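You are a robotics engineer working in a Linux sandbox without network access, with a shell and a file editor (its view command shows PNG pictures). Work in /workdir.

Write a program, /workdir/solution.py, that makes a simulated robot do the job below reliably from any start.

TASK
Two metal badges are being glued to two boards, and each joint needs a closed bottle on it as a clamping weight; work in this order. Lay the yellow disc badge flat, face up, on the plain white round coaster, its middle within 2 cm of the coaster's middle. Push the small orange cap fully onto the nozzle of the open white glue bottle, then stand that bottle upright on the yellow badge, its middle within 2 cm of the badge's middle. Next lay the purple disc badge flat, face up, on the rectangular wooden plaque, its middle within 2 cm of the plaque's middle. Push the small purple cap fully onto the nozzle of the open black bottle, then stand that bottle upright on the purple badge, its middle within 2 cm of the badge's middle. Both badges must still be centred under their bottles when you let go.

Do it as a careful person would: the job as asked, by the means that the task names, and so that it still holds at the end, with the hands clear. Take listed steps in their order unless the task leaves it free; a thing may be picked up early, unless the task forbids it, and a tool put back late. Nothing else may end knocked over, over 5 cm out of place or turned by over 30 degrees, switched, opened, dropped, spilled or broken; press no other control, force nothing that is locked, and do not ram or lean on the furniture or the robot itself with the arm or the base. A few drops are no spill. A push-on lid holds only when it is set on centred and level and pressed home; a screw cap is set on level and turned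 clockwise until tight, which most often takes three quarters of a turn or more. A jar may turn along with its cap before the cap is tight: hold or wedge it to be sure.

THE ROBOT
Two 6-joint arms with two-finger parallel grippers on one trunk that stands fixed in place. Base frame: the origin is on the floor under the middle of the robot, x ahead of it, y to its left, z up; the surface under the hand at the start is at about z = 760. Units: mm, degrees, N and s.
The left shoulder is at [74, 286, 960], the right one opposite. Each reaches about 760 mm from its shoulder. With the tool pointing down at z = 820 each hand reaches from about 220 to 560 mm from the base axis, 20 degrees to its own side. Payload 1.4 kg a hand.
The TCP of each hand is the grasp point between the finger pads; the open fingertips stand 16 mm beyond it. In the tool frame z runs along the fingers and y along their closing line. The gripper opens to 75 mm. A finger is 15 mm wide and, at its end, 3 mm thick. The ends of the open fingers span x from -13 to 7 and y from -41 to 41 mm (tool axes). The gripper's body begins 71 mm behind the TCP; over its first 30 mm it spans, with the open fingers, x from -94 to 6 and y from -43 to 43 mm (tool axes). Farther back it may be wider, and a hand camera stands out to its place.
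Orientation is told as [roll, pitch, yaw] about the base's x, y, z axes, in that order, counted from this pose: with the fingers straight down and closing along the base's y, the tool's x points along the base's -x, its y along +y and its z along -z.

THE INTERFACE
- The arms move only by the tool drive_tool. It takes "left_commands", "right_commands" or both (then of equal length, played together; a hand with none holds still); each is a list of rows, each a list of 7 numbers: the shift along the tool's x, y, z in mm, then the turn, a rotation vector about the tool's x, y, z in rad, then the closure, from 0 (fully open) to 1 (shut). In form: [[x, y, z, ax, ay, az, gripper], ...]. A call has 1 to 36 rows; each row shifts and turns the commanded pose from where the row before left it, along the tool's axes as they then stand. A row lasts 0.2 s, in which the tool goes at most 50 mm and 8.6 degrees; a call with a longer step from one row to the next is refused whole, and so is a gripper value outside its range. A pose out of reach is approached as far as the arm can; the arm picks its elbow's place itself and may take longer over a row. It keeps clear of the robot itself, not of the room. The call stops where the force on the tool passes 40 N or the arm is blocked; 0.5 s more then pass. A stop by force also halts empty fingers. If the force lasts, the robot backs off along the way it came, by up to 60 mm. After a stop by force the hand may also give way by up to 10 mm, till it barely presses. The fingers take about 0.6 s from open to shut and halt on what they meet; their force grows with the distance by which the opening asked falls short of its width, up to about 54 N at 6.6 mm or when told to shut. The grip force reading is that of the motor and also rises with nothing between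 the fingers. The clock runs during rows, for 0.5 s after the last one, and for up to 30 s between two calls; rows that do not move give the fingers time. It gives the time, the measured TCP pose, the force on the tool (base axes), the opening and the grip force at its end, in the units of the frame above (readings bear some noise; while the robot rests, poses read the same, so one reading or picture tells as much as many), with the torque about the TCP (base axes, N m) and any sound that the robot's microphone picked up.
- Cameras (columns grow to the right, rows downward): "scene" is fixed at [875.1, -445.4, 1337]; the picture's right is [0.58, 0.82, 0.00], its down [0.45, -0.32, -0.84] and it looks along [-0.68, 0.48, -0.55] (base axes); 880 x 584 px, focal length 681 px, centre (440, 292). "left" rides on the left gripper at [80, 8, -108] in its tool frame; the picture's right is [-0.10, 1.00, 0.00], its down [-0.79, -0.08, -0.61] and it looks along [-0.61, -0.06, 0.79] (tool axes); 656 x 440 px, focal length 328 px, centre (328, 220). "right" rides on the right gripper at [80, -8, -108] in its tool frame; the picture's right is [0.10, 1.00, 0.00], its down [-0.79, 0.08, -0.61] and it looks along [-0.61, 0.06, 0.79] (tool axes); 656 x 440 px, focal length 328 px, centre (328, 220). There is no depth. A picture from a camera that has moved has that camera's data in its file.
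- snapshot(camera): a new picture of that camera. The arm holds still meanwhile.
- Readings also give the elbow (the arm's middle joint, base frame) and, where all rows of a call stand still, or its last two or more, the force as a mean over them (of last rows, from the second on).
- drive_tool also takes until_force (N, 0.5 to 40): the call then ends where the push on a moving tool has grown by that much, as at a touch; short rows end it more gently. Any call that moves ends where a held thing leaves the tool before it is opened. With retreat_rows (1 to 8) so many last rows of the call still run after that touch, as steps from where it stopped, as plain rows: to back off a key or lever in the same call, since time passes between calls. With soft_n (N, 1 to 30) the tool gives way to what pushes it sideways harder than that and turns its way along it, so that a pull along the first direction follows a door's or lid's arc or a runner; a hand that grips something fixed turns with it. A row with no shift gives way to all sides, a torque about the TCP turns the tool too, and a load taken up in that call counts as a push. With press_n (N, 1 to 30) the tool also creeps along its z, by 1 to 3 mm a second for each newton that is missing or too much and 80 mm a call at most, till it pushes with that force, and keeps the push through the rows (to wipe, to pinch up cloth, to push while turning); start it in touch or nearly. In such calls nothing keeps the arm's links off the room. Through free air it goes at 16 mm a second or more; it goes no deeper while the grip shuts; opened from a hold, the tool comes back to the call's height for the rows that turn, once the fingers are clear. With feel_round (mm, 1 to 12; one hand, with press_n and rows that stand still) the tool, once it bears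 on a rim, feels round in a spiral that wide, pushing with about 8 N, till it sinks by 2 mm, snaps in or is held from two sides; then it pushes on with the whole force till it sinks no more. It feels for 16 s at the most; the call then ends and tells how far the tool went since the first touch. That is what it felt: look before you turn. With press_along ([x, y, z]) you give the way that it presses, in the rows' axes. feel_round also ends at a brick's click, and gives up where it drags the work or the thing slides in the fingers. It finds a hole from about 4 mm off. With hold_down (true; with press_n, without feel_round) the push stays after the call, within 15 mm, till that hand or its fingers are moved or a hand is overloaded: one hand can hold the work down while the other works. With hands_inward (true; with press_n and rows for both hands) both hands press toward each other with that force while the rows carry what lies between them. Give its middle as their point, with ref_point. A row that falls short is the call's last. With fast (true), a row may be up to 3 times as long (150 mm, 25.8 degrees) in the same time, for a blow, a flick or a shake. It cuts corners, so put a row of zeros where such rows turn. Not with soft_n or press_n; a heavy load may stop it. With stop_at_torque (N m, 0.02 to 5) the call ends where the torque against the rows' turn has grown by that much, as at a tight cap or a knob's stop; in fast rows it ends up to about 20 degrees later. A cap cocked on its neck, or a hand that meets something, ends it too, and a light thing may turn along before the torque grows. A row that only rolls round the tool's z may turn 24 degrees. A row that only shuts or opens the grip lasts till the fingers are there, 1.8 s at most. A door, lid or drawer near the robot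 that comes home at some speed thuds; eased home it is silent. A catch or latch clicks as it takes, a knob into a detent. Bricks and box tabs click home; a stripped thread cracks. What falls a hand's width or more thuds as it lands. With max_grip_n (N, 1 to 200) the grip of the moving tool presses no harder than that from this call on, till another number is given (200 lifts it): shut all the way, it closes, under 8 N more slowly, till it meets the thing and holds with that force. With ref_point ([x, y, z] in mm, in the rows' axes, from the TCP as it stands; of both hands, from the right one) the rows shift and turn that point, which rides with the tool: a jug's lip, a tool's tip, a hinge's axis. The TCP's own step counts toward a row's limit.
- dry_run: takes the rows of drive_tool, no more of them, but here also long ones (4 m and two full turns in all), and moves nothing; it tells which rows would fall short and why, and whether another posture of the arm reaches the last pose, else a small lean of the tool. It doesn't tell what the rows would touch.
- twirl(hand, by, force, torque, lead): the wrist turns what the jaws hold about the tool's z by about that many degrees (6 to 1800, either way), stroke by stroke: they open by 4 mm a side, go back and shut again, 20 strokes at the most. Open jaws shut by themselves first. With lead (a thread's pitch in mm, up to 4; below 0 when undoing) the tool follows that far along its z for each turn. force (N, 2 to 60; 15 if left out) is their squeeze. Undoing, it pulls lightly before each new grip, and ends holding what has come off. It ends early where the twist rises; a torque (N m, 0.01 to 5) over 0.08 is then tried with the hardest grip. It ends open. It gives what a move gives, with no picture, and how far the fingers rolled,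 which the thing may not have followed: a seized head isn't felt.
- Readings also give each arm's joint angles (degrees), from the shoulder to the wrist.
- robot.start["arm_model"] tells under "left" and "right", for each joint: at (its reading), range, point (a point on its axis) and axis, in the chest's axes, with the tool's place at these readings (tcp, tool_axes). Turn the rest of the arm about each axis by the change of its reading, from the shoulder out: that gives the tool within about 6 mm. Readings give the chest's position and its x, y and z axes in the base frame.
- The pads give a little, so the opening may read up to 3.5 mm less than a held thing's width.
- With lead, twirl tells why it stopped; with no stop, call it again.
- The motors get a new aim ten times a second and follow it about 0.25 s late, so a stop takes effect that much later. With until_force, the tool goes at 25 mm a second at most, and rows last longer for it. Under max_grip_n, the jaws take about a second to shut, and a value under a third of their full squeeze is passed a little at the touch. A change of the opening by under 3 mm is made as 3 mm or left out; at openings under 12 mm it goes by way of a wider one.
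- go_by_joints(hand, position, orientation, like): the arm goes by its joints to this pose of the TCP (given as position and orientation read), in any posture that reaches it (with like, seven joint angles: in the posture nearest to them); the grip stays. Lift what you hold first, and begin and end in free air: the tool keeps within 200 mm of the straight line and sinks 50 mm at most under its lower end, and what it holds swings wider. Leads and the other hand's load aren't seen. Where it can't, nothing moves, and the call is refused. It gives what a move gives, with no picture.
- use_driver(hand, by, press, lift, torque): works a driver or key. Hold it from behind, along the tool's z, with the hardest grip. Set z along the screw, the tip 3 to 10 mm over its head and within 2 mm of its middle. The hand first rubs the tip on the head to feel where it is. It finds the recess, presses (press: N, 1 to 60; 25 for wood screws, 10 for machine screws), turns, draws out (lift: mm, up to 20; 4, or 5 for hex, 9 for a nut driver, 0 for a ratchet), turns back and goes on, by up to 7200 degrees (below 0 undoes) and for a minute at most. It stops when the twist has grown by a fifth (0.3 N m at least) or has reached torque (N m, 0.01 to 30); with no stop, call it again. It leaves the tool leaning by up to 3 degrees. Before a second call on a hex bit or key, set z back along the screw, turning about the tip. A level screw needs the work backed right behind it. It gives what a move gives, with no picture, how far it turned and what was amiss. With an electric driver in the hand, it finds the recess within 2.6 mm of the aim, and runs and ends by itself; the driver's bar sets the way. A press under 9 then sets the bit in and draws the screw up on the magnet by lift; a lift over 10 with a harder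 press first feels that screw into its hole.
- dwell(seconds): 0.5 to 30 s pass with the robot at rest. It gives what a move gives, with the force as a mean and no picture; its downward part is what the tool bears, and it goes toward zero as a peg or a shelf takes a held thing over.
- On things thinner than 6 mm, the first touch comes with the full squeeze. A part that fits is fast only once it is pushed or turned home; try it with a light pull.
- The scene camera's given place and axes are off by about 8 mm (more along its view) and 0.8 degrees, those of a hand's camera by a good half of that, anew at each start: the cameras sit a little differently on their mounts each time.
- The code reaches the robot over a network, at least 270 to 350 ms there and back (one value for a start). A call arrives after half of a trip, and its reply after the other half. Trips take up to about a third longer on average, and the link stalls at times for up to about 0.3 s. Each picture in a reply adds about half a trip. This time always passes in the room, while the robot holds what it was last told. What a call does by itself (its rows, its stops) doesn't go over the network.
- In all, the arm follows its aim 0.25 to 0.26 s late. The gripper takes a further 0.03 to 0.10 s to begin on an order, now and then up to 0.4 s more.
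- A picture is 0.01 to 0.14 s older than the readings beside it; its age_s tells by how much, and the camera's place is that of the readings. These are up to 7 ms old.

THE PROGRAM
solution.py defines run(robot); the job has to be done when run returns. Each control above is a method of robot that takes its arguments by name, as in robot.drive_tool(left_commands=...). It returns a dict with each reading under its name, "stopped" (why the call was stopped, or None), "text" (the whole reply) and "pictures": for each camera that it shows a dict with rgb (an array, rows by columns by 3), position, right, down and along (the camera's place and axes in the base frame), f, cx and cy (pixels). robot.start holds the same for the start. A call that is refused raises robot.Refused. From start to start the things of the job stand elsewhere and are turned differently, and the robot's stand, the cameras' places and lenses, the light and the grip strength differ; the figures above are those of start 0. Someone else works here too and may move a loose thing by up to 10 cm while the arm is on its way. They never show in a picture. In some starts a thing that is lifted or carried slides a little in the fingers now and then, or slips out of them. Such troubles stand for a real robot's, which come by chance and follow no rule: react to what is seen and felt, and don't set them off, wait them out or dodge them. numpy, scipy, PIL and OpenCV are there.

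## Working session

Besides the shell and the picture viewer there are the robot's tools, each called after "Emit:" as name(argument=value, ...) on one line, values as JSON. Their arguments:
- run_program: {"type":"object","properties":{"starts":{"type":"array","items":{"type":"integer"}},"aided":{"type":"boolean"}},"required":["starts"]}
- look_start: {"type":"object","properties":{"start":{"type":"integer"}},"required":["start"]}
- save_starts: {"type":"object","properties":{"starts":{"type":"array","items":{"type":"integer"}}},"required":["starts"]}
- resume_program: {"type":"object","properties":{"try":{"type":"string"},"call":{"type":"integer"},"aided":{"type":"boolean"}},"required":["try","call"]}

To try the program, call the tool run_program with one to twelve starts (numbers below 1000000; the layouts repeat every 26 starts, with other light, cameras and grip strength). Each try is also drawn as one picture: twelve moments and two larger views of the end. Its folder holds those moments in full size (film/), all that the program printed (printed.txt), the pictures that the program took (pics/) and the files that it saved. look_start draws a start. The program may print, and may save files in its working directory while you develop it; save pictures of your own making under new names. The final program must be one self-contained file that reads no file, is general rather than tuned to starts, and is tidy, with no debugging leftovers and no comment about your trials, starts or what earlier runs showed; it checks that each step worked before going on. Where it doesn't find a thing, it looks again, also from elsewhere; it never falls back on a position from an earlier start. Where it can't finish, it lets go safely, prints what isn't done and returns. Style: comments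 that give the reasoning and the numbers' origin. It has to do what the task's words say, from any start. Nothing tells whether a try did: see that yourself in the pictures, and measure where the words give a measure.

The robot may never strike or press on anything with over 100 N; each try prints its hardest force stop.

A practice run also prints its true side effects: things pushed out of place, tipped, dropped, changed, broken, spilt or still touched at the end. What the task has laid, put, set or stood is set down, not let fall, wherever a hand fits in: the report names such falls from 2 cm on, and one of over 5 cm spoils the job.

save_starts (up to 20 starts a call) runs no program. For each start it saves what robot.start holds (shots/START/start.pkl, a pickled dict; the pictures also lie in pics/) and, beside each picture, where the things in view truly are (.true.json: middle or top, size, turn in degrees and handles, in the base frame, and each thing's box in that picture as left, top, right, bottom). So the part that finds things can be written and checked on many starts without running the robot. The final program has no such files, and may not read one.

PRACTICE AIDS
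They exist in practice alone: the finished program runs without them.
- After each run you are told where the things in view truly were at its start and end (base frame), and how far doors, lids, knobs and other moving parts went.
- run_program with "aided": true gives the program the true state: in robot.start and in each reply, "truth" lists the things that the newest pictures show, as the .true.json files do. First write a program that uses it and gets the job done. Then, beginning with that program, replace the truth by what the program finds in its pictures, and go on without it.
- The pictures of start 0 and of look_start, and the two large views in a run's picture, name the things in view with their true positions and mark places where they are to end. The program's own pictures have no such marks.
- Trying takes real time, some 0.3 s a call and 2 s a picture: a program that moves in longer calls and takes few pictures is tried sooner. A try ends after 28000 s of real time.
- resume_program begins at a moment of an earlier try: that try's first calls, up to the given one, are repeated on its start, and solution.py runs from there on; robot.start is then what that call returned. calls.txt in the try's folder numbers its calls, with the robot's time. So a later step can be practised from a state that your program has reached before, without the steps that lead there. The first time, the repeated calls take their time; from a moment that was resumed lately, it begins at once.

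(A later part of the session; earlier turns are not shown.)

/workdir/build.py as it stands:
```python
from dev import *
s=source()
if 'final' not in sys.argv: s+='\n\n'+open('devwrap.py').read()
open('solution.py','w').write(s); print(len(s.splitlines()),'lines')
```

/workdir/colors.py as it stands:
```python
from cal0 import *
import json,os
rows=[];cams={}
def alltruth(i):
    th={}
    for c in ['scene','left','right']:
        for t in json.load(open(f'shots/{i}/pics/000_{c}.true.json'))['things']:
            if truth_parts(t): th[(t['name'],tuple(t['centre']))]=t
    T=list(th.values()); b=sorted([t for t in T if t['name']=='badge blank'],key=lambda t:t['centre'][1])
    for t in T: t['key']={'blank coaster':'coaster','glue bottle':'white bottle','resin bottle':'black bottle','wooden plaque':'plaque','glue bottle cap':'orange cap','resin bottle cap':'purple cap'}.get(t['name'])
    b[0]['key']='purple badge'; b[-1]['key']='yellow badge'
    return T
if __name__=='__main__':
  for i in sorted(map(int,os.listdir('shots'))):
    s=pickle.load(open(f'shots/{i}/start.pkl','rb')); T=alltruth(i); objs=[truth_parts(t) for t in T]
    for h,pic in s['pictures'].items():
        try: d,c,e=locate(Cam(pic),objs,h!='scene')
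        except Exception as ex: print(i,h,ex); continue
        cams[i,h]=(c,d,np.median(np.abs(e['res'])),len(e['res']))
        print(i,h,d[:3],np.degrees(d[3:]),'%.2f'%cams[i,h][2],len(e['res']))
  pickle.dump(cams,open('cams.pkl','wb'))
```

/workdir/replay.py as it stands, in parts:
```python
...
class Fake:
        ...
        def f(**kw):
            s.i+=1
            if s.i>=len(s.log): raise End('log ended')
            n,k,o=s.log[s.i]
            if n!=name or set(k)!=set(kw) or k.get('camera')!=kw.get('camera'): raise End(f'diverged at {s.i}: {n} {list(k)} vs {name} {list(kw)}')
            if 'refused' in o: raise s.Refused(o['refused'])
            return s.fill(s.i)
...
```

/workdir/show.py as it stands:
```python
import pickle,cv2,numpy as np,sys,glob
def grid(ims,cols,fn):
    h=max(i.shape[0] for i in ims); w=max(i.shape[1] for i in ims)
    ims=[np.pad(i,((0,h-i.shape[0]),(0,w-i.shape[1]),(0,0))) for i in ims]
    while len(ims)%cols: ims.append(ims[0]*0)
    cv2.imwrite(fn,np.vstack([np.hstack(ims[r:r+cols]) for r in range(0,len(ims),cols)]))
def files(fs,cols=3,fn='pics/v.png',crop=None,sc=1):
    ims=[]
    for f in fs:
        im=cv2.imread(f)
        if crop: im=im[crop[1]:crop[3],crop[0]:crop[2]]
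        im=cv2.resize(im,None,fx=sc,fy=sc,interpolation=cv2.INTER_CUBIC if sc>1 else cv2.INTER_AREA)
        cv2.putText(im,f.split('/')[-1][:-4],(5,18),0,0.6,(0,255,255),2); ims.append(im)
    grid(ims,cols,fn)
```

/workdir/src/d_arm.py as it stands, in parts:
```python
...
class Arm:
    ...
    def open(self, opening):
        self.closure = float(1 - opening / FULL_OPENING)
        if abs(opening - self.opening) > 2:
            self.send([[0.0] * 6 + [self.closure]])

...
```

```bash
cd /workdir && cat src/e_rig.py
```

```text
# ------------------------------------------------------- looking and planning

ROOM = 22.0              # kept between a travelling hand and anything else; moves err by up to 8 mm
MOVED_AT_MOST = 130.0    # someone may move a thing by 10 cm
FAIR_MATCH, GOOD_MATCH = 0.45, 0.6     # merits; look-alikes among the clutter stay below the first

# From where a hand looks round: distance from its shoulder's axis, heading towards its
# own side (degrees), height over the table and lean (degrees).  The first is where it rests.
OUTLOOKS = ((250, 25, 260, 15), (250, 50, 260, 15), (250, -10, 260, 15), (330, -35, 220, 0),
            (360, 0, 220, 5), (330, 35, 220, 0), (250, 0, 200, -10), (260, -45, 200, -10), (250, 45, 200, -10))
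BEHIND_FINGERS = surface_points(gripper_parts(0)[-1:] + CAMERA_AND_WRIST)
# By how many degrees a hand may face to the side of the line from its shoulder.
SWINGS = sorted((0, 12, -12, 24, -24, 36, -36, 50, -50, 65, -65, 80, -80, 95, -95, -108, 108), key=abs)


def best_of(*matches):
    return max(filter(None, matches), key=lambda match: match.merit, default=None)


class Rig:
    """The robot with its two arms, and the world as its cameras have shown it."""

    def __init__(self, robot):
        self.robot, self.world = robot, World()
        self.things = self.world.things
        self.arms = {hand: Arm(robot, self.world, hand) for hand in HANDS}
        self.views = {}         # the latest of each camera
        self.setbacks = 0       # in a row

    def look(self, camera, picture=None):
        """Take a picture and learn all that it shows; gives the things that were found in it."""
        world, arm = self.world, self.arms.get(camera)
        picture = picture or self.robot.snapshot(camera=camera)["pictures"][camera]
        read, mount = stated_pose(picture), Pose()
        if arm:
            if not arm.mount_found and not arm.held:
                arm.find_mount(picture)
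            read, mount = read * arm.stated_mount.inverse(), arm.mount
            arm.arrive(read, arm.angles)
        view = self.views[camera] = View(picture, mount)
        view.sort_colours()
        view.robot = view.cover(gripper_parts(arm.opening) if arm else [], 2)
        if arm and arm.held:
            self.watch_load(arm, view)
            view.robot = np.minimum(view.robot, view.cover(arm.load_parts(), 4))
        view.pose = world.corrected(camera, read) * mount
        others = [part for other in self.arms.values() if other is not arm for part in other.parts()]
        view.robot = np.minimum(view.robot, view.cover(others, 4))

        # Things are first sought where they are believed to be.  That corrects the
        # camera's pose, so a second round finds more; the last seeks what is missing.
        seen = set()
        for seek in (self.seek_at_place, self.seek_at_place, self.seek_elsewhere):
            matches = {thing: seek(camera, view, thing) for thing in self.things.values()
                       if thing.loose() and thing not in seen}
            matches = {thing: match for thing, match in matches.items() if match}
            for thing, match in matches.items():
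                if not thing.known:
                    world.put(thing, match.place, match.heading, match.tip)
            if matches:
                world.absorb(camera, view, read, mount, matches)
                seen |= set(matches)
            for thing in world.standing():
                thing.floor = world.floor_at(world.place(thing), thing)
        return seen

    def cover_for(self, view, thing):
        """What hides a thing: the robot, and all things but those that it could rest on."""
        parts = [self.world.pose(other).carry(part) for other in self.world.standing()
                 if other is not thing and other.top() > thing.floor + thing.height / 4 for part in other.parts()]
        return np.minimum(view.robot, view.cover(parts, 3))

    def seek_at_place(self, camera, view, thing):
        if not thing.known:
            return None
        world, cover, place = self.world, self.cover_for(view, thing), self.world.place(thing)
        spread, away = world.spread(world.slots[camera], 6), length(world.pose(thing).p - view.pose.p)
        doubt = length([*world.spread(thing.slot, 2), *spread[:3], *(spread[3:] * away)])
        first = doubt < 8 and world.prove(view, thing, cover, place, world.heading(thing), thing.tip, spread, doubt)
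        if first and first.support > 0.85:
            return first
        return best_of(first, world.find(camera, view, thing, cover, place, min(10 + 1.5 * doubt, 70), thing.tip, True))

    def presence(self, view, thing):
        """Which share of a thing should be in sight, and how well its place shows its colours."""
        cover, groups = self.cover_for(view, thing), probes(thing, self.world.pose(thing), view.pose.p)
        in_sight = min(view.visible(points, cover)[1].mean() for _, points, inside in groups if inside)
        return in_sight, colour_scores(view, groups, block((-4, 0, 4), (-4, 0, 4), (0,)), cover).max()

    def seek_elsewhere(self, camera, view, thing):
        """Search for a thing that is lost or has not shown at its place."""
        world, cover = self.world, self.cover_for(view, thing)

        def search(middle, radius, merit):
            tips = (0.0, LYING) if thing.kind in ("cap", "bottle") and thing.touched else (0.0,)
            match = best_of(*(world.find(camera, view, thing, cover, middle, radius, tip, False) for tip in tips))
            return match if match and match.merit > merit else None

        if thing.known:
            place, (in_sight, still_there) = world.place(thing), self.presence(view, thing)
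            match = search(place, MOVED_AT_MOST, FAIR_MATCH if in_sight > 0.6 else GOOD_MATCH)
            if match and match.colour > still_there + 0.1:
                world.lose(thing, place)
                return match
            covered = any(other.kind == "bottle" and other is not thing and world.distance(other, place) < 0
                          for other in world.obstacles())
            if covered or in_sight < 0.8 or still_there > 0.15:
                return None
            world.lose(thing, place)
        match = thing.last_seen is not None and search(thing.last_seen, MOVED_AT_MOST, 0)
        return match or search(np.reshape(WORK_AREA, (2, 2)).mean(1), 650, FAIR_MATCH)

    def watch_load(self, arm, view):
        """Follow a held thing as it slides or swings between the pads.  The view is in tool axes here."""
        thing = arm.held
        colour = view.classes["label" if thing.kind == "bottle" else thing.colour]
        if thing.cap:
            colour = np.maximum(colour, view.classes[thing.cap.colour])

        def scores(points, normals, gap):
            """For outlines: how much of each has the thing's colour inside and another one outside."""
            pixels, seen = view.visible(points, view.robot)
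            inner, outer = pixels - gap * normals, pixels + gap * normals
            jump = np.linalg.norm(sample(view.tones, inner) - sample(view.tones, outer), axis=-1)
            agree = (0.7 + 0.3 * sample(colour, inner)) * ramp(jump, 0.04, 0.2)
            return (agree * seen).sum(-1) / np.maximum(seen.sum(-1), 0.3 * len(normals))

        # A thing can slide as far as it reaches into the fingers, and swing about their closing line.
        points, normals = (array[::2] for array in thing.close_outline(view, thing.gripped))
        reach = np.linspace(-1, 1, 25) * (36 if thing.kind == "bottle" else 18)
        changes = block(reach, np.radians(np.arange(-30, 31, 6)), reach)
        spins = Rotation.from_rotvec(changes * [0, 1, 0]).as_matrix()
        # Outlines look alike along the line of sight and when tilted either way: the least change wins.
        prices = 0.05 * np.linalg.norm(changes / [reach[-1], 0.25, reach[-1]], axis=1)
        coarse = scores(points @ spins.transpose(0, 2, 1) + (changes * [1, 0, 1])[:, None], normals, 4) - prices
        fits, pick = [], prices.argmin()
        for _ in range(9):
            guess = Pose(changes[pick] * [1, 0, 1], spins[pick]) * thing.gripped
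            fit = fit_outline(view, thing.close_outline, guess, np.array([2, 0.5, 2, 0.01, 0.05, 0.01]), view.robot, 4.0)
            if fit and fit.support > 0.6:
                fit.slid = prices[pick] > 0
                fit.merit = fit.support * scores(*thing.close_outline(view, fit.pose), 2) - prices[pick] - 0.08 * fit.slid
                fits.append(fit)
            coarse[(np.abs(changes - changes[pick]) < [4, 0.15, 4]).all(1)] = -1
            pick = coarse.argmax()
        fit = best_of(*fits)
        arm.last_fit = fit
        if fit and fit.slid:
            change = fit.pose * thing.gripped.inverse()
            thing.slide += length(change.p) + 20 * length(turn_of(change.axes))      # at the end of a pad
            thing.gripped = fit.pose
        if fit:
            thing.in_hand = fit.pose

    def gaps(self, tool, points, things):
        """How far points that ride with the tool keep from each thing, and last from the table."""
        points, gaps = tool.carry(points), []
        for thing in things:
            beside, above = self.world.distance(thing, points), points[:, 2] - thing.top()
            gaps.append((np.hypot(np.maximum(beside, 0), np.maximum(above, 0))
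                         + np.minimum(np.maximum(beside, above), 0)).min())
        return np.array(gaps + [points[:, 2].min() - TABLE_Z])

    def rate(self, arm, poses, points, spared):
        """What speaks against working at these poses, in mm of missing room; None if it can't be done."""
        others = [thing for thing in self.world.obstacles() if thing not in spared]
        boards = [thing for thing in spared if thing.kind in ("coaster", "plaque")]
        room = min(min(self.gaps(pose, points, others)[:-1].min(initial=100), *self.gaps(pose, BEHIND_FINGERS, boards))
                   for pose in poses)
        if room < 5:
            return None
        bends = [arm.elbow_at(pose) for pose in poses]
        return max(0, ROOM - room) + 20 * max(0, np.radians(50) - min(bends)) if all(bends) else None

    def best_heading(self, arm, spot, poses_for, points, spared, crosswise=False):
        """(cost, heading) of the best way for an arm to face a spot, or None."""
        # Straight from the shoulder is best, unless that has failed twice in a row.
        liked = (0, 0, 24, -24)[self.setbacks % 4]
        prices = {swing: (SWINGS[-1] - abs(swing) if crosswise else abs(swing - liked)) / 6 for swing in SWINGS}
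        best = None
        for swing in sorted(prices, key=prices.get):
            if best and best[0] < prices[swing]:
                break
            heading = arm.linkage.heading_to(spot) + np.radians(swing)
            cost = self.rate(arm, poses_for(heading), points, spared)
            if cost is not None and (best is None or cost + prices[swing] < best[0]):
                best = (cost + prices[swing], heading)
        return best

    def travel(self, arm, goal):
        """Go to a pose on the lowest route that keeps clear of everything: straight, or up, over and down."""
        start, points, things = arm.tool, surface_points(arm.hand_parts()), self.world.obstacles()
        # What is close at either end may stay that close, but only on the way up or down.
        need = np.minimum(ROOM, np.minimum(self.gaps(start, points, things), self.gaps(goal, points, things))) - 3

        def between(first, last):
            return [first.towards(last, part) for part in np.linspace(0, 1, 3 + int(way_between(first, last) / 15))]

        def clear(first, last, need):
            return all((self.gaps(pose, points, things) >= need).all() for pose in between(first, last))

        def routes():
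            yield [start, goal]
            for z in np.arange(max(start.p[2], goal.p[2]), TABLE_Z + 330, 15):
                up, over = (end if z < end.p[2] + 1 else arm.drawn_in(end.moved((z - end.p[2]) * UP))
                            for end in (start, goal))
                if up and over and clear(start, up, need) and clear(over, goal, need):
                    yield [up, over]
                    yield [up, arm.at_ease(up.towards(over, 0.5).p), over]

        for route in routes():
            legs = list(zip(route, route[1:]))
            if (all(clear(*leg, np.maximum(need, 8)) for leg in legs)
                    and arm.can_follow([pose for leg in legs for pose in between(*leg)[::2]])):
                corners = [corner for corner in route if corner not in (start, goal)]
                return arm.move(*corners, goal, pace=STEADY if arm.held else BRISK)
        raise Setback(f"the {arm.hand} hand has no free way")

    def go_to_outlook(self, arm, outlook):
        distance, heading, height, lean = outlook
        heading = np.radians(heading if arm.hand == "left" else -heading)
        spot = arm.linkage.points[0] * [1, 1, 0] + distance * level(heading) + (TABLE_Z + height) * UP
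        if length(arm.tool.p - spot) > 30:
            self.travel(arm, Pose(spot, tool_axes(heading, np.radians(lean))))

    def park(self, arm):
        """Take a hand up and out to its own side, where it hides little and is out of the way."""
        self.go_to_outlook(arm, OUTLOOKS[0])

    def look_round(self, wanted):
        """Look from more and more places until all wanted things have been seen; gives those that weren't."""
        missing = set(wanted)
        for arm in self.arms.values():
            self.park(arm)
        missing -= self.look("scene")
        for rounds in (OUTLOOKS[:1], OUTLOOKS[1:]):
            for arm in self.arms.values():
                for outlook in rounds:
                    if missing:
                        self.go_to_outlook(arm, outlook)
                        missing -= self.look(arm.hand)
                    if missing and outlook != OUTLOOKS[0]:      # the arm at rest may have been in the way
                        missing -= self.look("scene")
                self.park(arm)
        return missing
```

```bash
cd /workdir && cat src/f_job.py
```

```text
# -------------------------------------------------------------------- the job

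# How each kind of thing is taken.
#   leans:   of the tool, in degrees, the best first.  A badge needs the flat of the fingertips;
#            a cap is pushed most safely with the wrist right above it (10 degrees); over a
#            bottle, the gripper's body needs 30 degrees to clear the cap.  What has fallen is taken
#            with the most lean that keeps the camera off the table, to be tipped up the farthest.
#   height:  of the fingertips over what the thing rests on; on a cap they must clear the collar.
#   ahead:   how far the thing's middle is ahead of the fingertips' corner, mid-pad.
#   opening: of the fingers, on the way in and out.   force: of the grip.
#   hover:   how far back and up the hand takes its close look.
#   play:    how far the thing may slide before it is better put down and taken anew.
Grip = namedtuple("Grip", "leans height ahead opening force hover play")
GRIPS = {
    "badge": Grip((15, 22, 30, 38), 0.0, 3.5, 70, 20, (10, 45), 12),
    "cap": Grip((13, 17, 22, 28, 35), 7.0, 4.5, 45, 40, (10, 50), 5),
    "bottle": Grip((30, 38, 46), 70.0, 6.0, 75, 25, (65, 25), 12),
    "fallen cap": Grip((40, 34), 0.0, 1.0, 45, 30, (25, 40), 12),
    "fallen bottle": Grip((40, 34), 12.0, 2.0, 75, 30, (30, 60), 20),
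}
# badge, board, cap, bottle, in the task's order
JOINTS = (("yellow badge", "coaster", "orange cap", "white bottle"),
          ("purple badge", "plaque", "purple cap", "black bottle"))
CENTRED = 12.0                          # the task allows 20 mm; the rest is left for the error of measuring
PUSHES = (8, 12, 15, 18, 22, 26, 30, 34)    # N; push fits take 6 to 30, and the arm stops at 40
BOTH_HANDS_REACH = np.array([340.0, 0.0])
MOST_STEPS = 30                         # the job itself has six


def grip_for(thing, tip):
    return GRIPS[("fallen " if abs(tip) > LYING / 2 or thing.tumbled else "") + thing.kind]


def upright_tips(thing):
    """How far a thing may be left tipped and still settle on its foot: well under half of
    what topples it, which is 23 degrees for a bottle and 30 for a cap."""
    return np.radians({"bottle": (0, -8, 8), "cap": (0, -6, 6, -12, 12), "badge": (0, -10, 10, -25, 25)}[thing.kind])


def in_hand_pose(thing, lean, tip=0.0):
    """Where a thing is meant to be in the fingers, in tool axes."""
    grip, axes = grip_for(thing, tip), tool_axes(0, np.radians(lean))
    return Pose([-grip.ahead, 0, grip.height] - axes @ FINGERTIP, axes).inverse() * thing.resting(0, 0, 0, tip, 0)


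def holding(thing, in_hand, spot, heading, tip=0.0):
    """The tool's pose at which a thing in the fingers rests on a point."""
    return thing.resting(spot[0], spot[1], heading, tip, spot[2]) * in_hand.inverse()


def hovering(grip, pose):
    back, up = grip.hover
    forward = np.cross(pose.axes[:, 1], UP)
    return pose.moved(up * UP - back * forward * np.sign(forward @ pose.axes[:, 2]))


class Lost(Exception):
    """A thing that is needed is nowhere to be seen."""


class Job(Rig):

    # ---- planning

    def spot_of(self, thing):
        return np.r_[self.world.place(thing), thing.floor]

    def top_of(self, thing):
        """Where the foot of what is put on a thing belongs; on a bottle, the cap's."""
        return self.spot_of(thing) + UP * (COLLAR_Z if thing.kind == "bottle" else thing.height)

    def stack(self, thing):
        """A thing and those it rests on."""
        return [thing] + [other for other in self.world.standing() if other is not thing
                          and other.top() <= thing.floor and self.world.distance(other, self.world.place(thing)) < 0]

    def plan_end(self, arm, thing, in_hand, spot, spared, tip=0.0, heading=None):
        """(cost, heading) for taking a thing at a point or putting it there, or None."""
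        grip = grip_for(thing, tip)
        points = surface_points(gripper_parts(grip.opening) + CAMERA_AND_WRIST + arm.load_parts())

        def poses(heading):
            pose = holding(thing, in_hand, spot, heading, tip)
            return [hovering(grip, pose), pose]

        if heading is None:
            # A thing laid down with its top away from the hand is turned across, to be taken from its top next.
            return self.best_heading(arm, spot, poses, points, spared + [thing], crosswise=tip > LYING / 2)
        cost = self.rate(arm, poses(heading), points, spared + [thing])
        return None if cost is None else (cost, heading)

    def plan(self, thing, spot, spared):
        """(arm, grip, heading) for taking a thing so that it can be put on a point, or None."""
        plans = []
        for arm in self.arms.values():
            for rank, lean in enumerate(GRIPS[thing.kind].leans):
                if plans and 4 * rank > min(plan[0] for plan in plans):
                    break
                in_hand = in_hand_pose(thing, lean)
                take = self.plan_end(arm, thing, in_hand, self.spot_of(thing), self.stack(thing)[1:])
                put = take and self.plan_end(arm, thing, in_hand, spot, spared)
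                if put:
                    plans.append((take[0] + put[0] + 4 * rank, arm, in_hand, take[1]))
        return min(plans, key=lambda plan: plan[0])[1:] if plans else None

    def free_spots(self, thing, near):
        """Points on bare table with room for a thing and the fingers, the nearest first."""
        # The table's edges aren't known, but it does reach round all places where things have stood.
        places = [self.world.place(other) for other in self.world.standing()]
        places += [other.taken_from for other in self.things.values() if other.taken_from is not None]
        low, high = np.min(places, 0) - 40, np.max(places, 0) + 40
        offsets = block(np.arange(-280, 281, 40), np.arange(-280, 281, 40), (0,))
        disc = np.vstack([lathe((radius, 0))[::4] for radius in (10, thing.radius + 25)])

        def bare(view, spot):
            pixels, seen = view.visible(spot + disc, view.robot)
            return seen.mean() > 0.7 and sample(view.classes["wood"], pixels[seen]).mean() > 0.85

        for spot in np.r_[near, TABLE_Z] + offsets[np.linalg.norm(offsets, axis=1).argsort(kind="stable")]:
            if ((low < spot[:2]).all() and (spot[:2] < high).all()
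                    and all(self.world.distance(other, spot) > thing.radius + 25
                            for other in self.world.obstacles() if other is not thing)
                    and (np.array_equal(spot[:2], thing.taken_from) or any(bare(view, spot) for view in self.views.values()))):
                yield spot

    # ---- single actions

    def unmoved(self, thing, before):
        if not thing.known:
            raise Setback(f"the {thing.name} is not where it was")
        if length(self.world.place(thing) - before) > 15:
            raise Setback(f"the {thing.name} has been moved")

    def see(self, arm, thing):
        """Look closely at a thing that the hand is about to work on."""
        before, tip = self.world.place(thing), thing.tip
        self.world.doubt(thing.slot, [1.5, 1.5])      # so that this picture outweighs those from afar
        found = thing in self.look(arm.hand) or (thing.known and thing in self.look(arm.hand))
        # Where its outline has failed to show twice, its colour at the known place has to do.
        if not found and not (thing.known and self.setbacks > 1 and self.presence(self.views[arm.hand], thing)[1] > 0.4):
            self.world.lose(thing, before)
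            thing.ruled_out.append(before)
        self.unmoved(thing, before)
        if thing.tip != tip:
            raise Setback(f"the {thing.name} has {'fallen over' if thing.tip else 'not fallen after all'}")

    def check_hold(self, arm):
        if arm.held.slide > grip_for(arm.held, arm.held.tip).play:
            raise Setback(f"the {arm.held.name} has slid in the fingers")

    def take(self, arm, thing, in_hand, heading, tip=0.0):
        """Grip a thing and lift it a little.  A lying one's top is ahead, or behind if `tip` is below 0."""
        grip = grip_for(thing, tip)

        def pose(up=0.0):
            along = self.world.heading(thing) + np.pi * (tip < 0) if tip else heading
            return holding(thing, in_hand, self.spot_of(thing) + up * UP, along, tip)

        for other in self.arms.values():
            if other is not arm:
                self.park(other)
        arm.open(grip.opening)
        self.travel(arm, hovering(grip, pose()))
        self.see(arm, thing)
        arm.settle(hovering(grip, pose()), 7.0)
        thing.touched = True
        above = 0.0 if grip.height else 4.0      # fingertips that go right down feel their way
        arm.move(pose(above))
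        self.see(arm, thing)
        arm.settle(pose(above), 2.0 if thing.kind == "cap" else 3.0)
        if above:
            self.lower(arm, pose())
        arm.relax()
        arm.shut(grip.force)
        if not -4.5 < arm.opening - 2 * thing.radius < 2.5:
            raise Setback(f"the fingers missed the {thing.name}")
        # The pads centre the thing and square it up; the rest stays as it was seen.
        seen = arm.tool.inverse() * self.world.pose(thing)
        axes = tool_axes(0, np.arctan2(-seen.axes[0, 2], -seen.axes[2, 2])).T
        thing.gripped = thing.in_hand = Pose(thing.middle(seen) * [1, 0, 1] - axes[:, 2] * thing.height / 2, axes)
        thing.taken_from, thing.slide = self.world.place(thing), 0.0
        arm.held, thing.holder = thing, arm
        arm.move(arm.tool.moved(22 * UP), pace=12)
        self.look(arm.hand)

    def lower(self, arm, pose, early=()):
        """Go down by `early` heights to a pose and on, 2 mm at a time, until something holds the hand up."""
        for up in (*early, -2, -4, -6, -8, -10):
            arm.move(pose.moved(up * UP), pace=SLOW, touching=True)
            # In free air the hand mostly rests within 2 mm of its aim, and always within 4.5.
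            if arm.tool.p[2] - pose.p[2] - up > (2 if up < 0 else 4.5):
                return
        raise Setback(f"the {arm.hand} hand meets nothing where it should")

    def set_down(self, arm, spot, tip, target=None):
        """Put what a hand holds on a thing or else on a point of the table, let go and draw back."""
        thing = arm.held
        way = self.plan_end(arm, thing, thing.in_hand, spot, self.stack(target) if target else [], tip)
        if way is None:
            return False

        def pose(up=0.0):
            point = self.top_of(target) if target else spot
            pose = holding(thing, thing.in_hand, point, way[1], tip)
            # After a slide the fingertips may stand out below the thing.
            lowest = pose.carry(np.vstack(gripper_parts(arm.opening)))[:, 2].min()
            return pose.moved((up + max(0, point[2] - lowest - 1)) * UP)

        if target:
            # A bottle hides the badge below it, so that is looked at from the side the hand comes from.
            side = pose().axes[:, 1] * np.sign(pose().axes[:, 1] @ (arm.tool.p - pose().p))
            self.travel(arm, pose(25).moved((50 * side - 12 * level(way[1])) * (thing.kind == "bottle")))
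            self.see(arm, target)
            place = self.world.place(target)
            if length((arm.tool.p - pose().p)[:2]) > 8:
                self.travel(arm, pose(22))
                self.look(arm.hand)
                self.unmoved(target, place)
            arm.move(pose(7))
            self.look(arm.hand)
            self.unmoved(target, place)
            arm.settle(pose(7), 3.5)
            self.lower(arm, pose())
        else:
            self.travel(arm, pose(25))
            self.look(arm.hand)
            self.lower(arm, pose(), early=(18, 12, 7, 2))
        arm.relax()
        lying = abs(tip) > LYING / 2
        self.world.put(arm.unload(), thing.middle(arm.tool * thing.in_hand)[:2], way[1] + np.pi * (tip < 0),
                       LYING * lying, spread=8)
        grip = grip_for(thing, tip)
        # Beside a badge the fingertips all but touch the board, and opening wide would drag it along.
        arm.open(arm.opening + 8 if thing.kind == "badge" else grip.opening)
        arm.move(hovering(grip, arm.tool))
        self.look(arm.hand)
        return True

    def put_aside(self, arm, near=None):
        """Put what a hand holds on bare table, if possible where it came from and on its foot."""
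        thing = arm.held
        spots = list(islice(self.free_spots(thing, thing.taken_from if near is None else near), 25))
        for tips in (upright_tips(thing), np.radians([-90, 90, -80, 80])):
            if any(self.set_down(arm, spot, tip) for spot, tip in product(spots, tips)):
                return
        raise Setback(f"there is no free spot for the {thing.name}")

    def push_on(self, arm, bottle):
        """Thread the held cap over the nozzle, then push harder and harder until it is heard to snap home."""
        cap = arm.held
        way = self.plan_end(arm, cap, cap.in_hand, self.top_of(bottle), [bottle])
        if way is None:
            return False

        def pose(up=0.0):
            return holding(cap, cap.in_hand, self.top_of(bottle) + up * UP, way[1])

        nozzle = NOZZLE_Z - COLLAR_Z
        self.travel(arm, pose(nozzle + 22))
        self.see(arm, bottle)
        self.check_hold(arm)
        bottle.touched = True
        arm.move(pose(nozzle + 7))
        self.see(arm, bottle)
        self.check_hold(arm)
        arm.settle(pose(nozzle + 7), 1.8)      # the nozzle's tip has 3.5 mm of play in the cap's mouth
        for up in (nozzle - 3, nozzle - 9, 6, 0):
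            arm.move(pose(up), pace=SLOW, touching=True)
            if arm.tool.p[2] - pose(up).p[2] > 5:
                arm.move(pose(nozzle + 15))
                raise Setback(f"the {cap.name} has caught on the nozzle")
        self.look(arm.hand)
        seat, snapped = arm.reach(pose(), arm.angles), False
        for force in PUSHES:
            arm.press(seat, cap.in_hand.p, force)
            if snapped:
                break
            snapped = "snap" in arm.heard       # one step more follows, to bed it on the collar
        arm.press(seat, cap.in_hand.p, 0)
        if not snapped:
            arm.move(pose(nozzle + 15), pace=SLOW)
            raise Setback(f"the {cap.name} did not snap home")
        arm.relax()
        arm.unload()
        cap.bottle, bottle.cap = bottle, cap
        arm.open(GRIPS["cap"].opening)
        arm.move(hovering(GRIPS["cap"], arm.tool))
        self.see(arm, bottle)
        return True

    def bring(self, thing, target):
        """Take a thing, unless it is in a hand already, and put it on its target."""
        print(f"Bringing the {thing.name} to the {target.name}.")
        if not thing.holder:
            plan = self.plan(thing, self.top_of(target), self.stack(target))
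            if plan is None:
                return self.move_aside(thing, BOTH_HANDS_REACH)
            self.take(plan[0], thing, *plan[1:])
            self.check_hold(plan[0])
        arm = thing.holder
        self.look("scene")
        self.unmoved(target, self.world.place(target))
        if thing.kind == "cap":
            done = self.push_on(arm, target)
        else:
            done = any(self.set_down(arm, self.top_of(target), tip, target) for tip in upright_tips(thing))
        if not done:
            self.put_aside(arm, BOTH_HANDS_REACH)

    def move_aside(self, thing, near):
        print(f"Moving the {thing.name} aside.")
        for spot in islice(self.free_spots(thing, near), 8):
            plan = self.plan(thing, spot, [])
            if plan:
                self.take(plan[0], thing, *plan[1:])
                return self.put_aside(plan[0], spot[:2])
        self.give_up_place(thing)

    def give_up_place(self, thing):
        """No hand can get at a thing; perhaps something else was taken for it."""
        thing.ruled_out.append(self.world.place(thing))
        self.world.lose(thing, self.world.place(thing))
        raise Setback(f"no hand can take the {thing.name}")

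    def set_right(self, thing):
        """Take a thing that has fallen, and stand it on its foot or else lay it down turned for that.

        The hand can tip by 80 degrees, from leaning forward to leaning back, so it
        stands up what it takes with the top behind."""
        print(f"Setting the {thing.name} right.")
        thing.tumbled, plans = thing.kind == "cap", []
        for arm, tip in product(self.arms.values(), (-LYING, LYING) if thing.tip else (0.0,)):
            for rank, lean in enumerate(grip_for(thing, tip).leans):
                in_hand = in_hand_pose(thing, lean, tip)
                heading = self.world.heading(thing) + np.pi * (tip < 0) if tip else None
                way = self.plan_end(arm, thing, in_hand, self.spot_of(thing), self.stack(thing)[1:], tip, heading)
                if way:
                    plans.append((way[0] + 10 * rank + 30 * (tip > 0), arm, in_hand, way[1], tip))
        if not plans:
            self.give_up_place(thing)
        arm, *how = min(plans, key=lambda plan: plan[0])[1:]
        self.take(arm, thing, *how)
        if thing.tumbled and self.wrong_way_round(arm):
            thing.gripped = thing.in_hand = thing.in_hand * Pose(thing.height * UP, turn([0, np.pi, 0]))
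        thing.tumbled = False
        self.put_aside(arm)

    def wrong_way_round(self, arm):
        return False

    # ---- the order of work

    def rests_on(self, thing, base):
        return (thing.known and base.known and thing.loose() and not thing.tip
                and length(self.world.place(thing) - self.world.place(base)) < CENTRED)

    def undone(self):
        """The steps that are not done as things now stand, in order, as (thing, target)."""
        steps = []
        for names in JOINTS:
            badge, board, cap, bottle = (self.things[name] for name in names)
            steps += [(badge, board)] * (not self.rests_on(badge, board))
            steps += [(cap, bottle)] * (cap.bottle is None)
            steps += [(bottle, badge)] * (not self.rests_on(bottle, badge))
        return steps

    def step(self, thing, target):
        """Do one of the job's steps, or first what stands in its way."""
        # Both bottles have to be known at all times, or a hand might run into one.
        lost = [other for other in self.things.values()
                if other.loose() and not other.known and (other in (thing, target) or other.kind == "bottle")]
        on_top = [other for other in self.world.standing()
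                  if other is not thing and {thing, target} & set(self.stack(other)[1:])]
        fallen = [other for other in (thing, target) if other.loose() and (other.tip or other.tumbled)]
        for arm in self.arms.values():
            if arm.held and (lost or on_top or fallen or arm.held is not thing
                             or thing.slide > grip_for(thing, thing.tip).play):
                return self.put_aside(arm)
            if arm.held and self.setbacks % 3 == 2:      # a new grip may do better
                return self.put_aside(arm, BOTH_HANDS_REACH)
        if lost:
            self.seek(lost)
        elif fallen or on_top:
            other = max(fallen + on_top, key=Thing.top)
            self.set_right(other) if other.tip or other.tumbled else self.move_aside(other, self.world.place(other))
        else:
            self.bring(thing, target)

    def seek(self, lost):
        """Look round for lost things; failing that, where they were ruled out, and under the bottles."""
        for thing in self.look_round(lost):
            covers = [other for other in self.world.standing() if thing.kind == "badge" and thing.last_seen is not None
                      and other.kind == "bottle" and other.floor > TABLE_Z
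                      and self.world.distance(other, thing.last_seen) < MOVED_AT_MOST]
            if thing.ruled_out:
                thing.ruled_out = []
            elif covers:
                return self.move_aside(covers[0], self.world.place(covers[0]))
            else:
                raise Lost(thing.name)

    def recover(self):
        """After a setback: open empty hands, get them clear of the work and look again."""
        for arm in self.arms.values():
            if arm.tool.p[2] < TABLE_Z + 220:
                if not arm.held:
                    arm.open(FULL_OPENING)
                    arm.move(arm.tool.moved(40 * UP))
                elif self.gaps(arm.tool, surface_points(arm.hand_parts()), self.world.obstacles()).min() < 15:
                    arm.move(arm.tool.moved(15 * UP))
                self.look(arm.hand)
        self.look("scene")

    def checked(self):
        """With the hands clear, see once more that the boards and the bottles are where they belong."""
        shown = [self.things[name] for names in JOINTS for name in names[1::2]]
        for thing in self.look_round(shown):
            self.world.lose(thing, self.world.place(thing))
        return not self.undone()

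    def work(self):
        for camera in ("scene",) + HANDS:
            self.look(camera, self.robot.start["pictures"][camera])
        trouble = False
        for _ in range(MOST_STEPS):
            try:
                if trouble:
                    trouble = False
                    self.recover()
                due = self.undone()
                if due:
                    self.step(*due[0])
                    if len(self.undone()) < len(due):
                        self.setbacks = 0
                elif self.checked():
                    return
            except Setback as why:
                print(f"Setback: {why}.")
                trouble, self.setbacks = True, self.setbacks + 1

    def wind_down(self):
        """Set down what is still held, take the hands clear and say how the job stands."""
        for arm in self.arms.values():
            for action in (self.put_aside, self.put_aside, self.park, self.park):
                try:
                    if bool(arm.held) == (action == self.put_aside):
                        action(arm)
                except Setback as why:
                    print(f"Setback: {why}.")
        for thing, target in self.undone():
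            print(f"Not done: the {thing.name} is not on the {target.name}.")
        if not self.undone():
            print("Done: both badges are centred on their boards, each under its closed bottle.")


def run(robot):
    job = Job(robot)
    try:
        job.work()
    except Lost as name:
        print(f"The {name} is nowhere to be seen.")
    job.wind_down()
```

```bash
cd /workdir && cat devwrap.py dev.py replay.py t_survey.py; ls runs
```

```text
# ---- development wrapper
import pickle as _pk, traceback as _tb, time as _tm
_plain_run=run
_NAMES={'blank coaster':'coaster','glue bottle':'white bottle','resin bottle':'black bottle','wooden plaque':'plaque','glue bottle cap':'orange cap','resin bottle cap':'purple cap'}
class _Log:
    def __init__(s,robot): s.r=robot; s.start=robot.start; s.Refused=robot.Refused; s.log=[]; s.add('start',{},robot.start)
    def add(s,name,kw,out):
        o=dict(out); o['pictures']={c:{k:v for k,v in p.items() if k!='rgb'} for c,p in out.get('pictures',{}).items()}
        s.log.append((name,kw,o))
    def __getattr__(s,name):
        def f(**kw):
            try: out=getattr(s.r,name)(**kw)
            except s.r.Refused as e: s.log.append((name,kw,{'refused':str(e),'text':''})); raise
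            s.add(name,kw,out); return out
        return f
def run(robot):
    L=_Log(robot)
    try: _plain_run(L)
    except BaseException: _tb.print_exc(file=__import__('sys').stdout); raise
    finally: _pk.dump(L.log,open('log.pkl','wb'))
import glob,pickle,sys,os,time,json
def source(): return '\n\n'.join(open(f).read().rstrip('\n')+'\n' for f in sorted(glob.glob('/workdir/src/*.py')))
import numpy as np,cv2
def overlay(rig,view,rgb,matches=None,sc=3):
    im=cv2.resize((255*(rgb[:,:,::-1]/255)**.7).astype(np.uint8),None,fx=sc,fy=sc,interpolation=cv2.INTER_CUBIC)
    def dot(u,col,r=1): cv2.circle(im,tuple(np.clip(np.round(((u+0.5)*sc-0.5)*16),-1e6,1e6).astype(int).tolist()),int(16*r),col,-1,cv2.LINE_AA,4)
    items=[[rig.world.pose(t).carry(p) for p in t.parts()] for t in rig.world.standing()]
    for a in rig.arms.values():
        if a.held: items.append([a.tool.carry(p) for p in a.load_parts()])
    for parts in items:
        P,N=view.outline(parts)
        for u in view.project(P)[0] if len(P) else []: dot(u,(0,255,0),0.9)
    for t,m in (matches or {}).items():
        for u,w in zip(m.targets,m.weights): dot(u,(0,0,255) if w>0.3 else (255,0,0),0.9)
    return im
def crop_at(im,u,half,sc=3):
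    x,y=((u+.5)*sc).astype(int); im=np.pad(im,((half,half),(half,half),(0,0))); x=np.clip(x,0,im.shape[1]-2*half); y=np.clip(y,0,im.shape[0]-2*half)
    return im[y:y+2*half,x:x+2*half].copy()
def spy(World):
    rec={}
    old=World.absorb
    def absorb(self,camera,view,read,mount,matches):
        rec.update(matches); moved=old(self,camera,view,read,mount,matches)
        if moved: rec.setdefault('moved',[]).extend(t.name for t in moved)
        return moved
    World.absorb=absorb
    return rec
"""Replay a logged try through the solution that ran (or src with --src); prints what it did and saw."""
from dev import *
from PIL import Image
import traceback
np.set_printoptions(precision=1,suppress=True,linewidth=200)
NAMES={'blank coaster':'coaster','glue bottle':'white bottle','resin bottle':'black bottle','wooden plaque':'plaque','glue bottle cap':'orange cap','resin bottle cap':'purple cap'}
class End(BaseException): pass
class Fake:
    class Refused(Exception): pass
    def __init__(s,d,verbose=True):
        s.d=d; s.log=pickle.load(open(d+'/log.pkl','rb')); s.i=0; s.truth={}; s.verbose=verbose
        s.files=sorted(glob.glob(d+'/pics/*.png')); s.start=s.fill(0); s.job=None
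    def fill(s,i):
        o=dict(s.log[i][2]); o['pictures']={c:dict(p) for c,p in o.get('pictures',{}).items()}
        for c,p in o['pictures'].items():
            k=sum(c in e[2].get('pictures',{}) for e in s.log[:i])
            f=[x for x in s.files if x.endswith('_'+c+'.png')][k]
            p['rgb']=np.array(Image.open(f).convert('RGB'))
        for t in o.get('truth') or []:
            k=NAMES.get(t['name'])
            if t['name']=='badge blank':
                old={n:np.hypot(*(np.array(s.truth[n]['centre'])-t['centre'])[:2]) for n in ('yellow badge','purple badge') if n in s.truth}
                if i==0:
                    ys=sorted(x['centre'][1] for x in o['truth'] if x['name']=='badge blank'); k='yellow badge' if t['centre'][1]==ys[-1] else 'purple badge'
                else: k=min(old,key=old.get)
            if k: s.truth[k]=dict(t,at=i)
        return o
    def __getattr__(s,name):
        def f(**kw):
            s.i+=1
            if s.i>=len(s.log): raise End('log ended')
            n,k,o=s.log[s.i]
            if n!=name or set(k)!=set(kw) or k.get('camera')!=kw.get('camera'): raise End(f'diverged at {s.i}: {n} {list(k)} vs {name} {list(kw)}')
            if 'refused' in o: raise s.Refused(o['refused'])
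            return s.fill(s.i)
        return f
def replay(d,src=False,show=(),quiet=False,hook=None):
    ns={}; code=source() if src else open(d+'/solution.py').read().split('# ---- development wrapper')[0]
    exec(compile(code,'sol','exec'),ns); F=Fake(d); rec=spy(ns['World']); ims=[]
    Arm,Rig=ns['Arm'],ns['Rig']; P=(lambda *a:None) if quiet else print
    def caller():
        return '/'.join(f.name for f in traceback.extract_stack() if f.filename=='sol' and f.name not in('run','work','send','drive','bring','look','step'))
    om=Arm.move; goal={}
    def move(self,*g,**k): goal[self]=g[-1]; return om(self,*g,**k)
    Arm.move=move
    osend=Arm.send
    def send(self,rows,**k):
        before=self.tool
        try: return osend(self,rows,**k)
        finally:
            o=F.log[min(F.i,len(F.log)-1)][2]; g=goal.pop(self,None); t=self.tool
            extra=[l for l in o['text'].split('\n') if not l.startswith(('t:','left_','right_','chest','left j','right j','truth'))]
            P(f"{F.i:3d} {self.hand[0]} t{o.get('t',0):.0f} n{len(rows)} {caller()} tcp",t.p,*(('miss',t.p-g.p,np.degrees(ns['turn_of'](t.axes@g.axes.T))) if g else ('went',t.p-before.p)),'F',self.force,'w',self.opening,*[e[:200] for e in extra])
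    Arm.send=send
    olook=Rig.look
    def look(self,camera,*a,**k):
        rec.clear(); seen=olook(self,camera,*a,**k); moved=rec.pop('moved',None); w=self.world; v=self.views[camera]
        E={t.name:w.place(t)-F.truth[t.name]['centre'][:2] for t in w.standing() if t.name in F.truth}
        arm=self.arms.get(camera); txt=''
        if arm and arm.held:
            h=arm.held; pose=arm.tool*h.in_hand
            if h.name in F.truth and F.truth[h.name]['at']==F.i:
                txt+=f" HELD err {pose.carry([0,0,{'cap':13.3,'badge':3,'bottle':72}[h.kind]])-F.truth[h.name]['centre']} tilt true {F.truth[h.name].get('tilt')} est {np.degrees(np.arccos(pose.axes[2,2])):.1f}"
            f,s0,s1,ch=getattr(arm,'last_fit',(None,0,0,0))
            if f: txt+=f" fit {(f.change*[1,1,1,57,57,57])[[0,4,2]]} sup {f.support:.2f} seen {f.seen:.2f} sc {s0:.2f} {s1:.2f} {ch*[1,57,1]}"
        P(f"{F.i:3d} LOOK {camera} {caller()} err",w.error(camera)*[1,1,1,57,57,57],*(['MOVED',moved] if moved else []),' '.join(f"{''.join(x[0] for x in t.name.split())+t.name[-1]}{E.get(t.name,w.place(t))}{'' if t not in rec else '' if rec[t].support>.85 else '(%.2f)'%rec[t].support}" for t in self.things.values() if t in seen),txt,*(['UNKNOWN',u] if (u:=[t.name for t in self.things.values() if not t.known]) else []))
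        if hook: hook(ns,self,F,camera,seen,rec)
        if F.i in show:
            im=overlay(self,v,F.fill(F.i)['pictures'][camera]['rgb'],rec,1.5 if len(show)>2 else 2); cv2.putText(im,str(F.i),(5,25),0,0.9,(0,255,255),2); ims.append(im)
        return seen
    Rig.look=look
    try: ns['run'](F)
    except End as e: print(e)
    except Exception: traceback.print_exc()
    if ims:
        from show import grid; grid(ims,2 if len(ims)>1 else 1,'pics/v.png')
if __name__=='__main__':
    a=sys.argv[1].split(':'); d=glob.glob('runs/%03d_start%s'%(int(a[0]),a[1] if len(a)>1 else '*'))[0]
    replay(d,'--src' in sys.argv,[int(a) for a in sys.argv[2:] if a.isdigit()],'-q' in sys.argv)
from dev import *
exec(source())
from show import grid
from colors import alltruth
np.set_printoptions(precision=1,suppress=True,linewidth=190)
class Fake:
    def __init__(s,st): s.start=st
starts=list(map(int,sys.argv[1:])) or sorted(map(int,os.listdir('shots')))
for i in starts:
    s=pickle.load(open(f'shots/{i}/start.pkl','rb')); T={t['key']:np.array(t['centre'][:2]) for t in alltruth(i)}
    t0=time.time(); rig=Rig(Fake(s)); pass
    n=[]
    for c in ('scene','left','right'): n.append(len(rig.look(c,s['pictures'][c])))
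    E={k:rig.world.place(t)-T[k] for k,t in rig.things.items() if t.known and k in T}
    m=np.median(list(E.values()),0)
    print(i,all(a.mount_found for a in rig.arms.values()),n,'off',m,'unknown',[k for k,t in rig.things.items() if not t.known],{k:(e-m).round(0).tolist() for k,e in E.items() if length(e-m)>3},'%.1fs'%(time.time()-t0))
004_start4
005_start4
006_start0
007_start4
008_start4
009_start1
009_start2
009_start3
010_start1
010_start38
011_start1
011_start38
011_start5
012_start10
012_start11
012_start12
012_start13
012_start6
012_start7
012_start8
012_start9
```

```bash
cd /workdir && python3 - <<'E'
import re
s=open('replay.py').read()
s=s.replace("""            f,s0,s1,ch=getattr(arm,'last_fit',(None,0,0,0))
            if f: txt+=f" fit {(f.change*[1,1,1,57,57,57])[[0,4,2]]} sup {f.support:.2f} seen {f.seen:.2f} sc {s0:.2f} {s1:.2f} {ch*[1,57,1]}"
""","""            f=getattr(arm,'last_fit',None)
            if isinstance(f,tuple): f=f[0]
            if f: txt+=f" fit {(f.change*[1,1,1,57,57,57])[[0,4,2]]} sup {f.support:.2f} seen {f.seen:.2f} slid {getattr(f,'slid',0)} total {getattr(h,'slide',0):.1f}"
            else: txt+=' NOFIT'
""")
open('replay.py','w').write(s)
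E
python3 t_survey.py 2>&1 | cut -c1-220
```

```text
0 True [8, 7, 7] off [-1.7  2.2] unknown [] {} 1.3s
1 True [8, 3, 4] off [-0.2 -2.2] unknown [] {} 1.0s
2 True [8, 7, 7] off [-2.   0.9] unknown [] {} 1.1s
3 True [8, 7, 7] off [-1.   1.7] unknown [] {} 1.1s
4 True [8, 7, 7] off [-1.7  1.1] unknown [] {} 1.0s
5 True [8, 8, 7] off [0.5 2.7] unknown [] {} 1.0s
6 True [8, 7, 7] off [-0.8 -5. ] unknown [] {} 1.0s
7 True [8, 7, 7] off [ 0.4 -1.2] unknown [] {} 1.1s
8 True [8, 7, 7] off [-4.6 -1.2] unknown [] {} 1.0s
9 True [8, 7, 8] off [0.2 0.1] unknown [] {} 1.1s
10 True [8, 8, 7] off [3.8 1.6] unknown [] {} 0.8s
11 True [8, 8, 8] off [-0.9  1.2] unknown [] {} 0.8s
12 True [8, 3, 4] off [1.5 4.4] unknown [] {} 0.9s
13 True [8, 3, 8] off [-0.2 -2.9] unknown [] {} 0.8s
14 True [7, 7, 8] off [0.1 2.2] unknown [] {} 0.8s
15 True [7, 7, 8] off [3.9 1.6] unknown [] {} 0.8s
16 True [8, 7, 7] off [0.9 3.8] unknown [] {} 1.1s
17 True [8, 2, 6] off [-4.9  1.9] unknown [] {} 1.0s
18 True [8, 7, 7] off [1.4 1.4] unknown [] {} 1.0s
19 True [8, 4, 6] off [ 0.4 -0.8] unknown [] {} 0.9s
20 True [8, 7, 7] off [-5.1 -0.2] unknown [] {} 1.0s
21 True [8, 7, 7] off [0.4 2.8] unknown [] {} 1.0s
22 True [7, 8, 1] off [ 0.6 -1.5] unknown [] {} 1.1s
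23 True [7, 7, 7] off [4.1 2.1] unknown [] {} 1.0s
24 True [8, 7, 8] off [ 2.5 -4.6] unknown [] {} 1.0s
25 True [8, 7, 8] off [-0.2  6.9] unknown [] {} 1.0s
26 True [8, 8, 7] off [1.3 1.4] unknown [] {} 1.0s
27 True [8, 4, 4] off [-3.9  3.3] unknown [] {} 1.1s
28 True [8, 3, 8] off [-0.4 -5.2] unknown [] {} 0.7s
29 True [7, 7, 7] off [-5.2  3.8] unknown ['black bottle'] {} 0.7s
30 True [8, 7, 6] off [1.2 2.5] unknown [] {} 0.8s
31 True [8, 7, 7] off [1.8 4.1] unknown [] {} 0.7s
32 True [8, 6, 7] off [-1.  -1.6] unknown [] {} 0.8s
33 True [8, 7, 7] off [-5.6 -5.3] unknown [] {'black bottle': [3.0, 1.0]} 0.8s
34 True [8, 7, 7] off [-2.8 -1.9] unknown [] {} 1.0s
35 True [8, 7, 7] off [ 5.7 -2.1] unknown [] {} 1.1s
36 True [7, 8, 7] off [2.1 2.9] unknown [] {} 1.0s
37 True [8, 7, 1] off [-0.2  0.8] unknown [] {} 1.0s
38 True [7, 3, 4] off [4.1 4. ] unknown ['white bottle'] {} 0.8s
39 True [8, 7, 8] off [-1.7  4.2] unknown [] {} 0.8s
1000 True [8, 3, 5] off [-0.1  1.9] unknown [] {} 0.8s
5001 True [8, 7, 7] off [0.1 6.9] unknown [] {} 0.8s
77777 True [8, 8, 8] off [ 0.1 -1.8] unknown [] {} 0.7s
123456 True [8, 6, 7] off [ 0.4 -3.3] unknown [] {} 1.2s
400000 True [5, 7, 8] off [-1.6 -1.4] unknown [] {} 1.3s
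999999 True [8, 3, 8] off [ 0.8 -3.1] unknown [] {} 1.1s
```

```bash
cd /workdir && python3 build.py
```

```text
1677 lines
```

Emit:
run_program(starts=[10,9], aided=true)

```text
start 10: the program ran to its end; ended at 243 s after 155 calls; force stops 0; side effects: none; picture: runs/013_start10/film.png
truly, at the start (base frame, mm): badge blank middle [310.0, 170.0, 763.0], turned -90.0 degrees; blank coaster middle [400.0, 130.0, 762.0], turned -90.0 degrees; glue bottle middle [400.0, 250.0, 832.0], turned -90.0 degrees; badge blank middle [300.0, -120.0, 763.0], turned -90.0 degrees; wooden plaque middle [400.0, -70.0, 767.0], turned -90.0 degrees; resin bottle middle [400.0, -210.0, 832.0], turned -90.0 degrees; resin bottle cap middle [300.0, 70.0, 773.0], turned -90.0 degrees; glue bottle cap middle [300.0, -10.0, 773.0], turned -90.0 degrees; order card middle [520.0, 360.0, 760.0], turned -86.0 degrees; toy brick box middle [609.0, -2.0, 775.0], turned -170.0 degrees; flamingo pencil pouch flap middle [590.0, -178.0, 773.0], turned to -0.0 degrees (shut 0.0, open 40.0); square highlighter middle [631.0, -50.0, 767.0], turned 87.0 degrees; square highlighter middle [640.0, -62.0, 767.0], turned 88.0 degrees; flamingo pencil pouch zip slider middle [646.0, -81.0, 785.0], slid to 0.0 (shut 0.0, open 209.0)
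truly, at the end (base frame, mm): badge blank middle [401.0, 130.0, 767.0], turned -89.0 degrees; blank coaster middle [400.0, 130.0, 762.0], turned -90.0 degrees; glue bottle middle [402.0, 129.0, 842.0], turned -108.0 degrees; badge blank middle [400.0, -72.0, 777.0], turned -81.0 degrees; wooden plaque middle [400.0, -70.0, 767.0], turned -90.0 degrees; resin bottle middle [400.0, -72.0, 852.0], turned -67.0 degrees; glue bottle cap middle [402.0, 129.0, 905.0], turned -68.0 degrees; mailer lid middle [508.0, 630.0, 913.0], turned to 105.0 degrees (shut 0.0, open 115.0); mailer box middle [400.0, 630.0, 790.0], turned -90.0 degrees; order card middle [520.0, 360.0, 760.0], turned -86.0 degrees; resin bottle cap middle [400.0, -72.0, 916.0], turned -85.0 degrees; eraser middle [570.0, 500.0, 766.0], turned -70.0 degrees
truly, parts that move: flamingo pencil pouch flap turns from 0 (shut) to 40 (open) degrees: -0 at the start, -0 to -0 on the way, -0 at the end; flamingo pencil pouch zip slider slides from 0 (shut) to 209 (open) mm: 0 at the start, 0 to 0 on the way, 0 at the end; mailer lid turns from 0 (shut) to 115 (open) degrees: 105 at the start, 105 to 105 on the way, 105 at the end
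Bringing the yellow badge to the coaster.
Bringing the orange cap to the white bottle.
Bringing the white bottle to the yellow badge.
Bringing the purple badge to the plaque.
Bringing the purple cap to the black bottle.
Bringing the black bottle to the purple badge.
Done: both badges are centred on their boards, each under its closed bottle.

start 9: the program ran to its end; ended at 230 s after 141 calls; force stops 0; side effects: none; picture: runs/013_start9/film.png
truly, at the start (base frame, mm): badge blank middle [360.0, 170.0, 763.0], turned -90.0 degrees; blank coaster middle [450.0, 130.0, 762.0], turned -90.0 degrees; glue bottle middle [450.0, 250.0, 832.0], turned -90.0 degrees; badge blank middle [350.0, -120.0, 763.0], turned -90.0 degrees; wooden plaque middle [450.0, -70.0, 767.0], turned -90.0 degrees; resin bottle middle [450.0, -210.0, 832.0], turned -90.0 degrees; resin bottle cap middle [350.0, 70.0, 773.0], turned -90.0 degrees; glue bottle cap middle [350.0, -10.0, 773.0], turned -90.0 degrees; order card middle [570.0, 360.0, 760.0], turned -86.0 degrees
truly, at the end (base frame, mm): badge blank middle [452.0, 130.0, 767.0], turned -90.0 degrees; blank coaster middle [450.0, 130.0, 762.0], turned -90.0 degrees; glue bottle middle [454.0, 129.0, 842.0], turned -106.0 degrees; badge blank middle [451.0, -70.0, 777.0], turned -91.0 degrees; wooden plaque middle [450.0, -70.0, 767.0], turned -90.0 degrees; resin bottle middle [452.0, -71.0, 852.0], turned -72.0 degrees; glue bottle cap middle [454.0, 129.0, 905.0], turned -67.0 degrees; mailer lid middle [558.0, 630.0, 913.0], turned to 105.0 degrees (shut 0.0, open 115.0); mailer box middle [450.0, 630.0, 790.0], turned -90.0 degrees; resin bottle cap middle [452.0, -71.0, 916.0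], turned -99.0 degrees; order card middle [570.0, 360.0, 760.0], turned -86.0 degrees; eraser middle [620.0, 500.0, 766.0], turned -70.0 degrees
truly, parts that move: flamingo pencil pouch zip slider slides from 0 (shut) to 209 (open) mm: 0 at the start, 0 to 0 on the way, 0 at the end; flamingo pencil pouch flap turns from 0 (shut) to 40 (open) degrees: -0 at the start, -0 to -0 on the way, -0 at the end; mailer lid turns from 0 (shut) to 115 (open) degrees: 105 at the start, 105 to 105 on the way, 105 at the end
Bringing the yellow badge to the coaster.
Bringing the orange cap to the white bottle.
Bringing the white bottle to the yellow badge.
Bringing the purple badge to the plaque.
Bringing the purple cap to the black bottle.
Bringing the black bottle to the purple badge.
Done: both badges are centred on their boards, each under its closed bottle.
```

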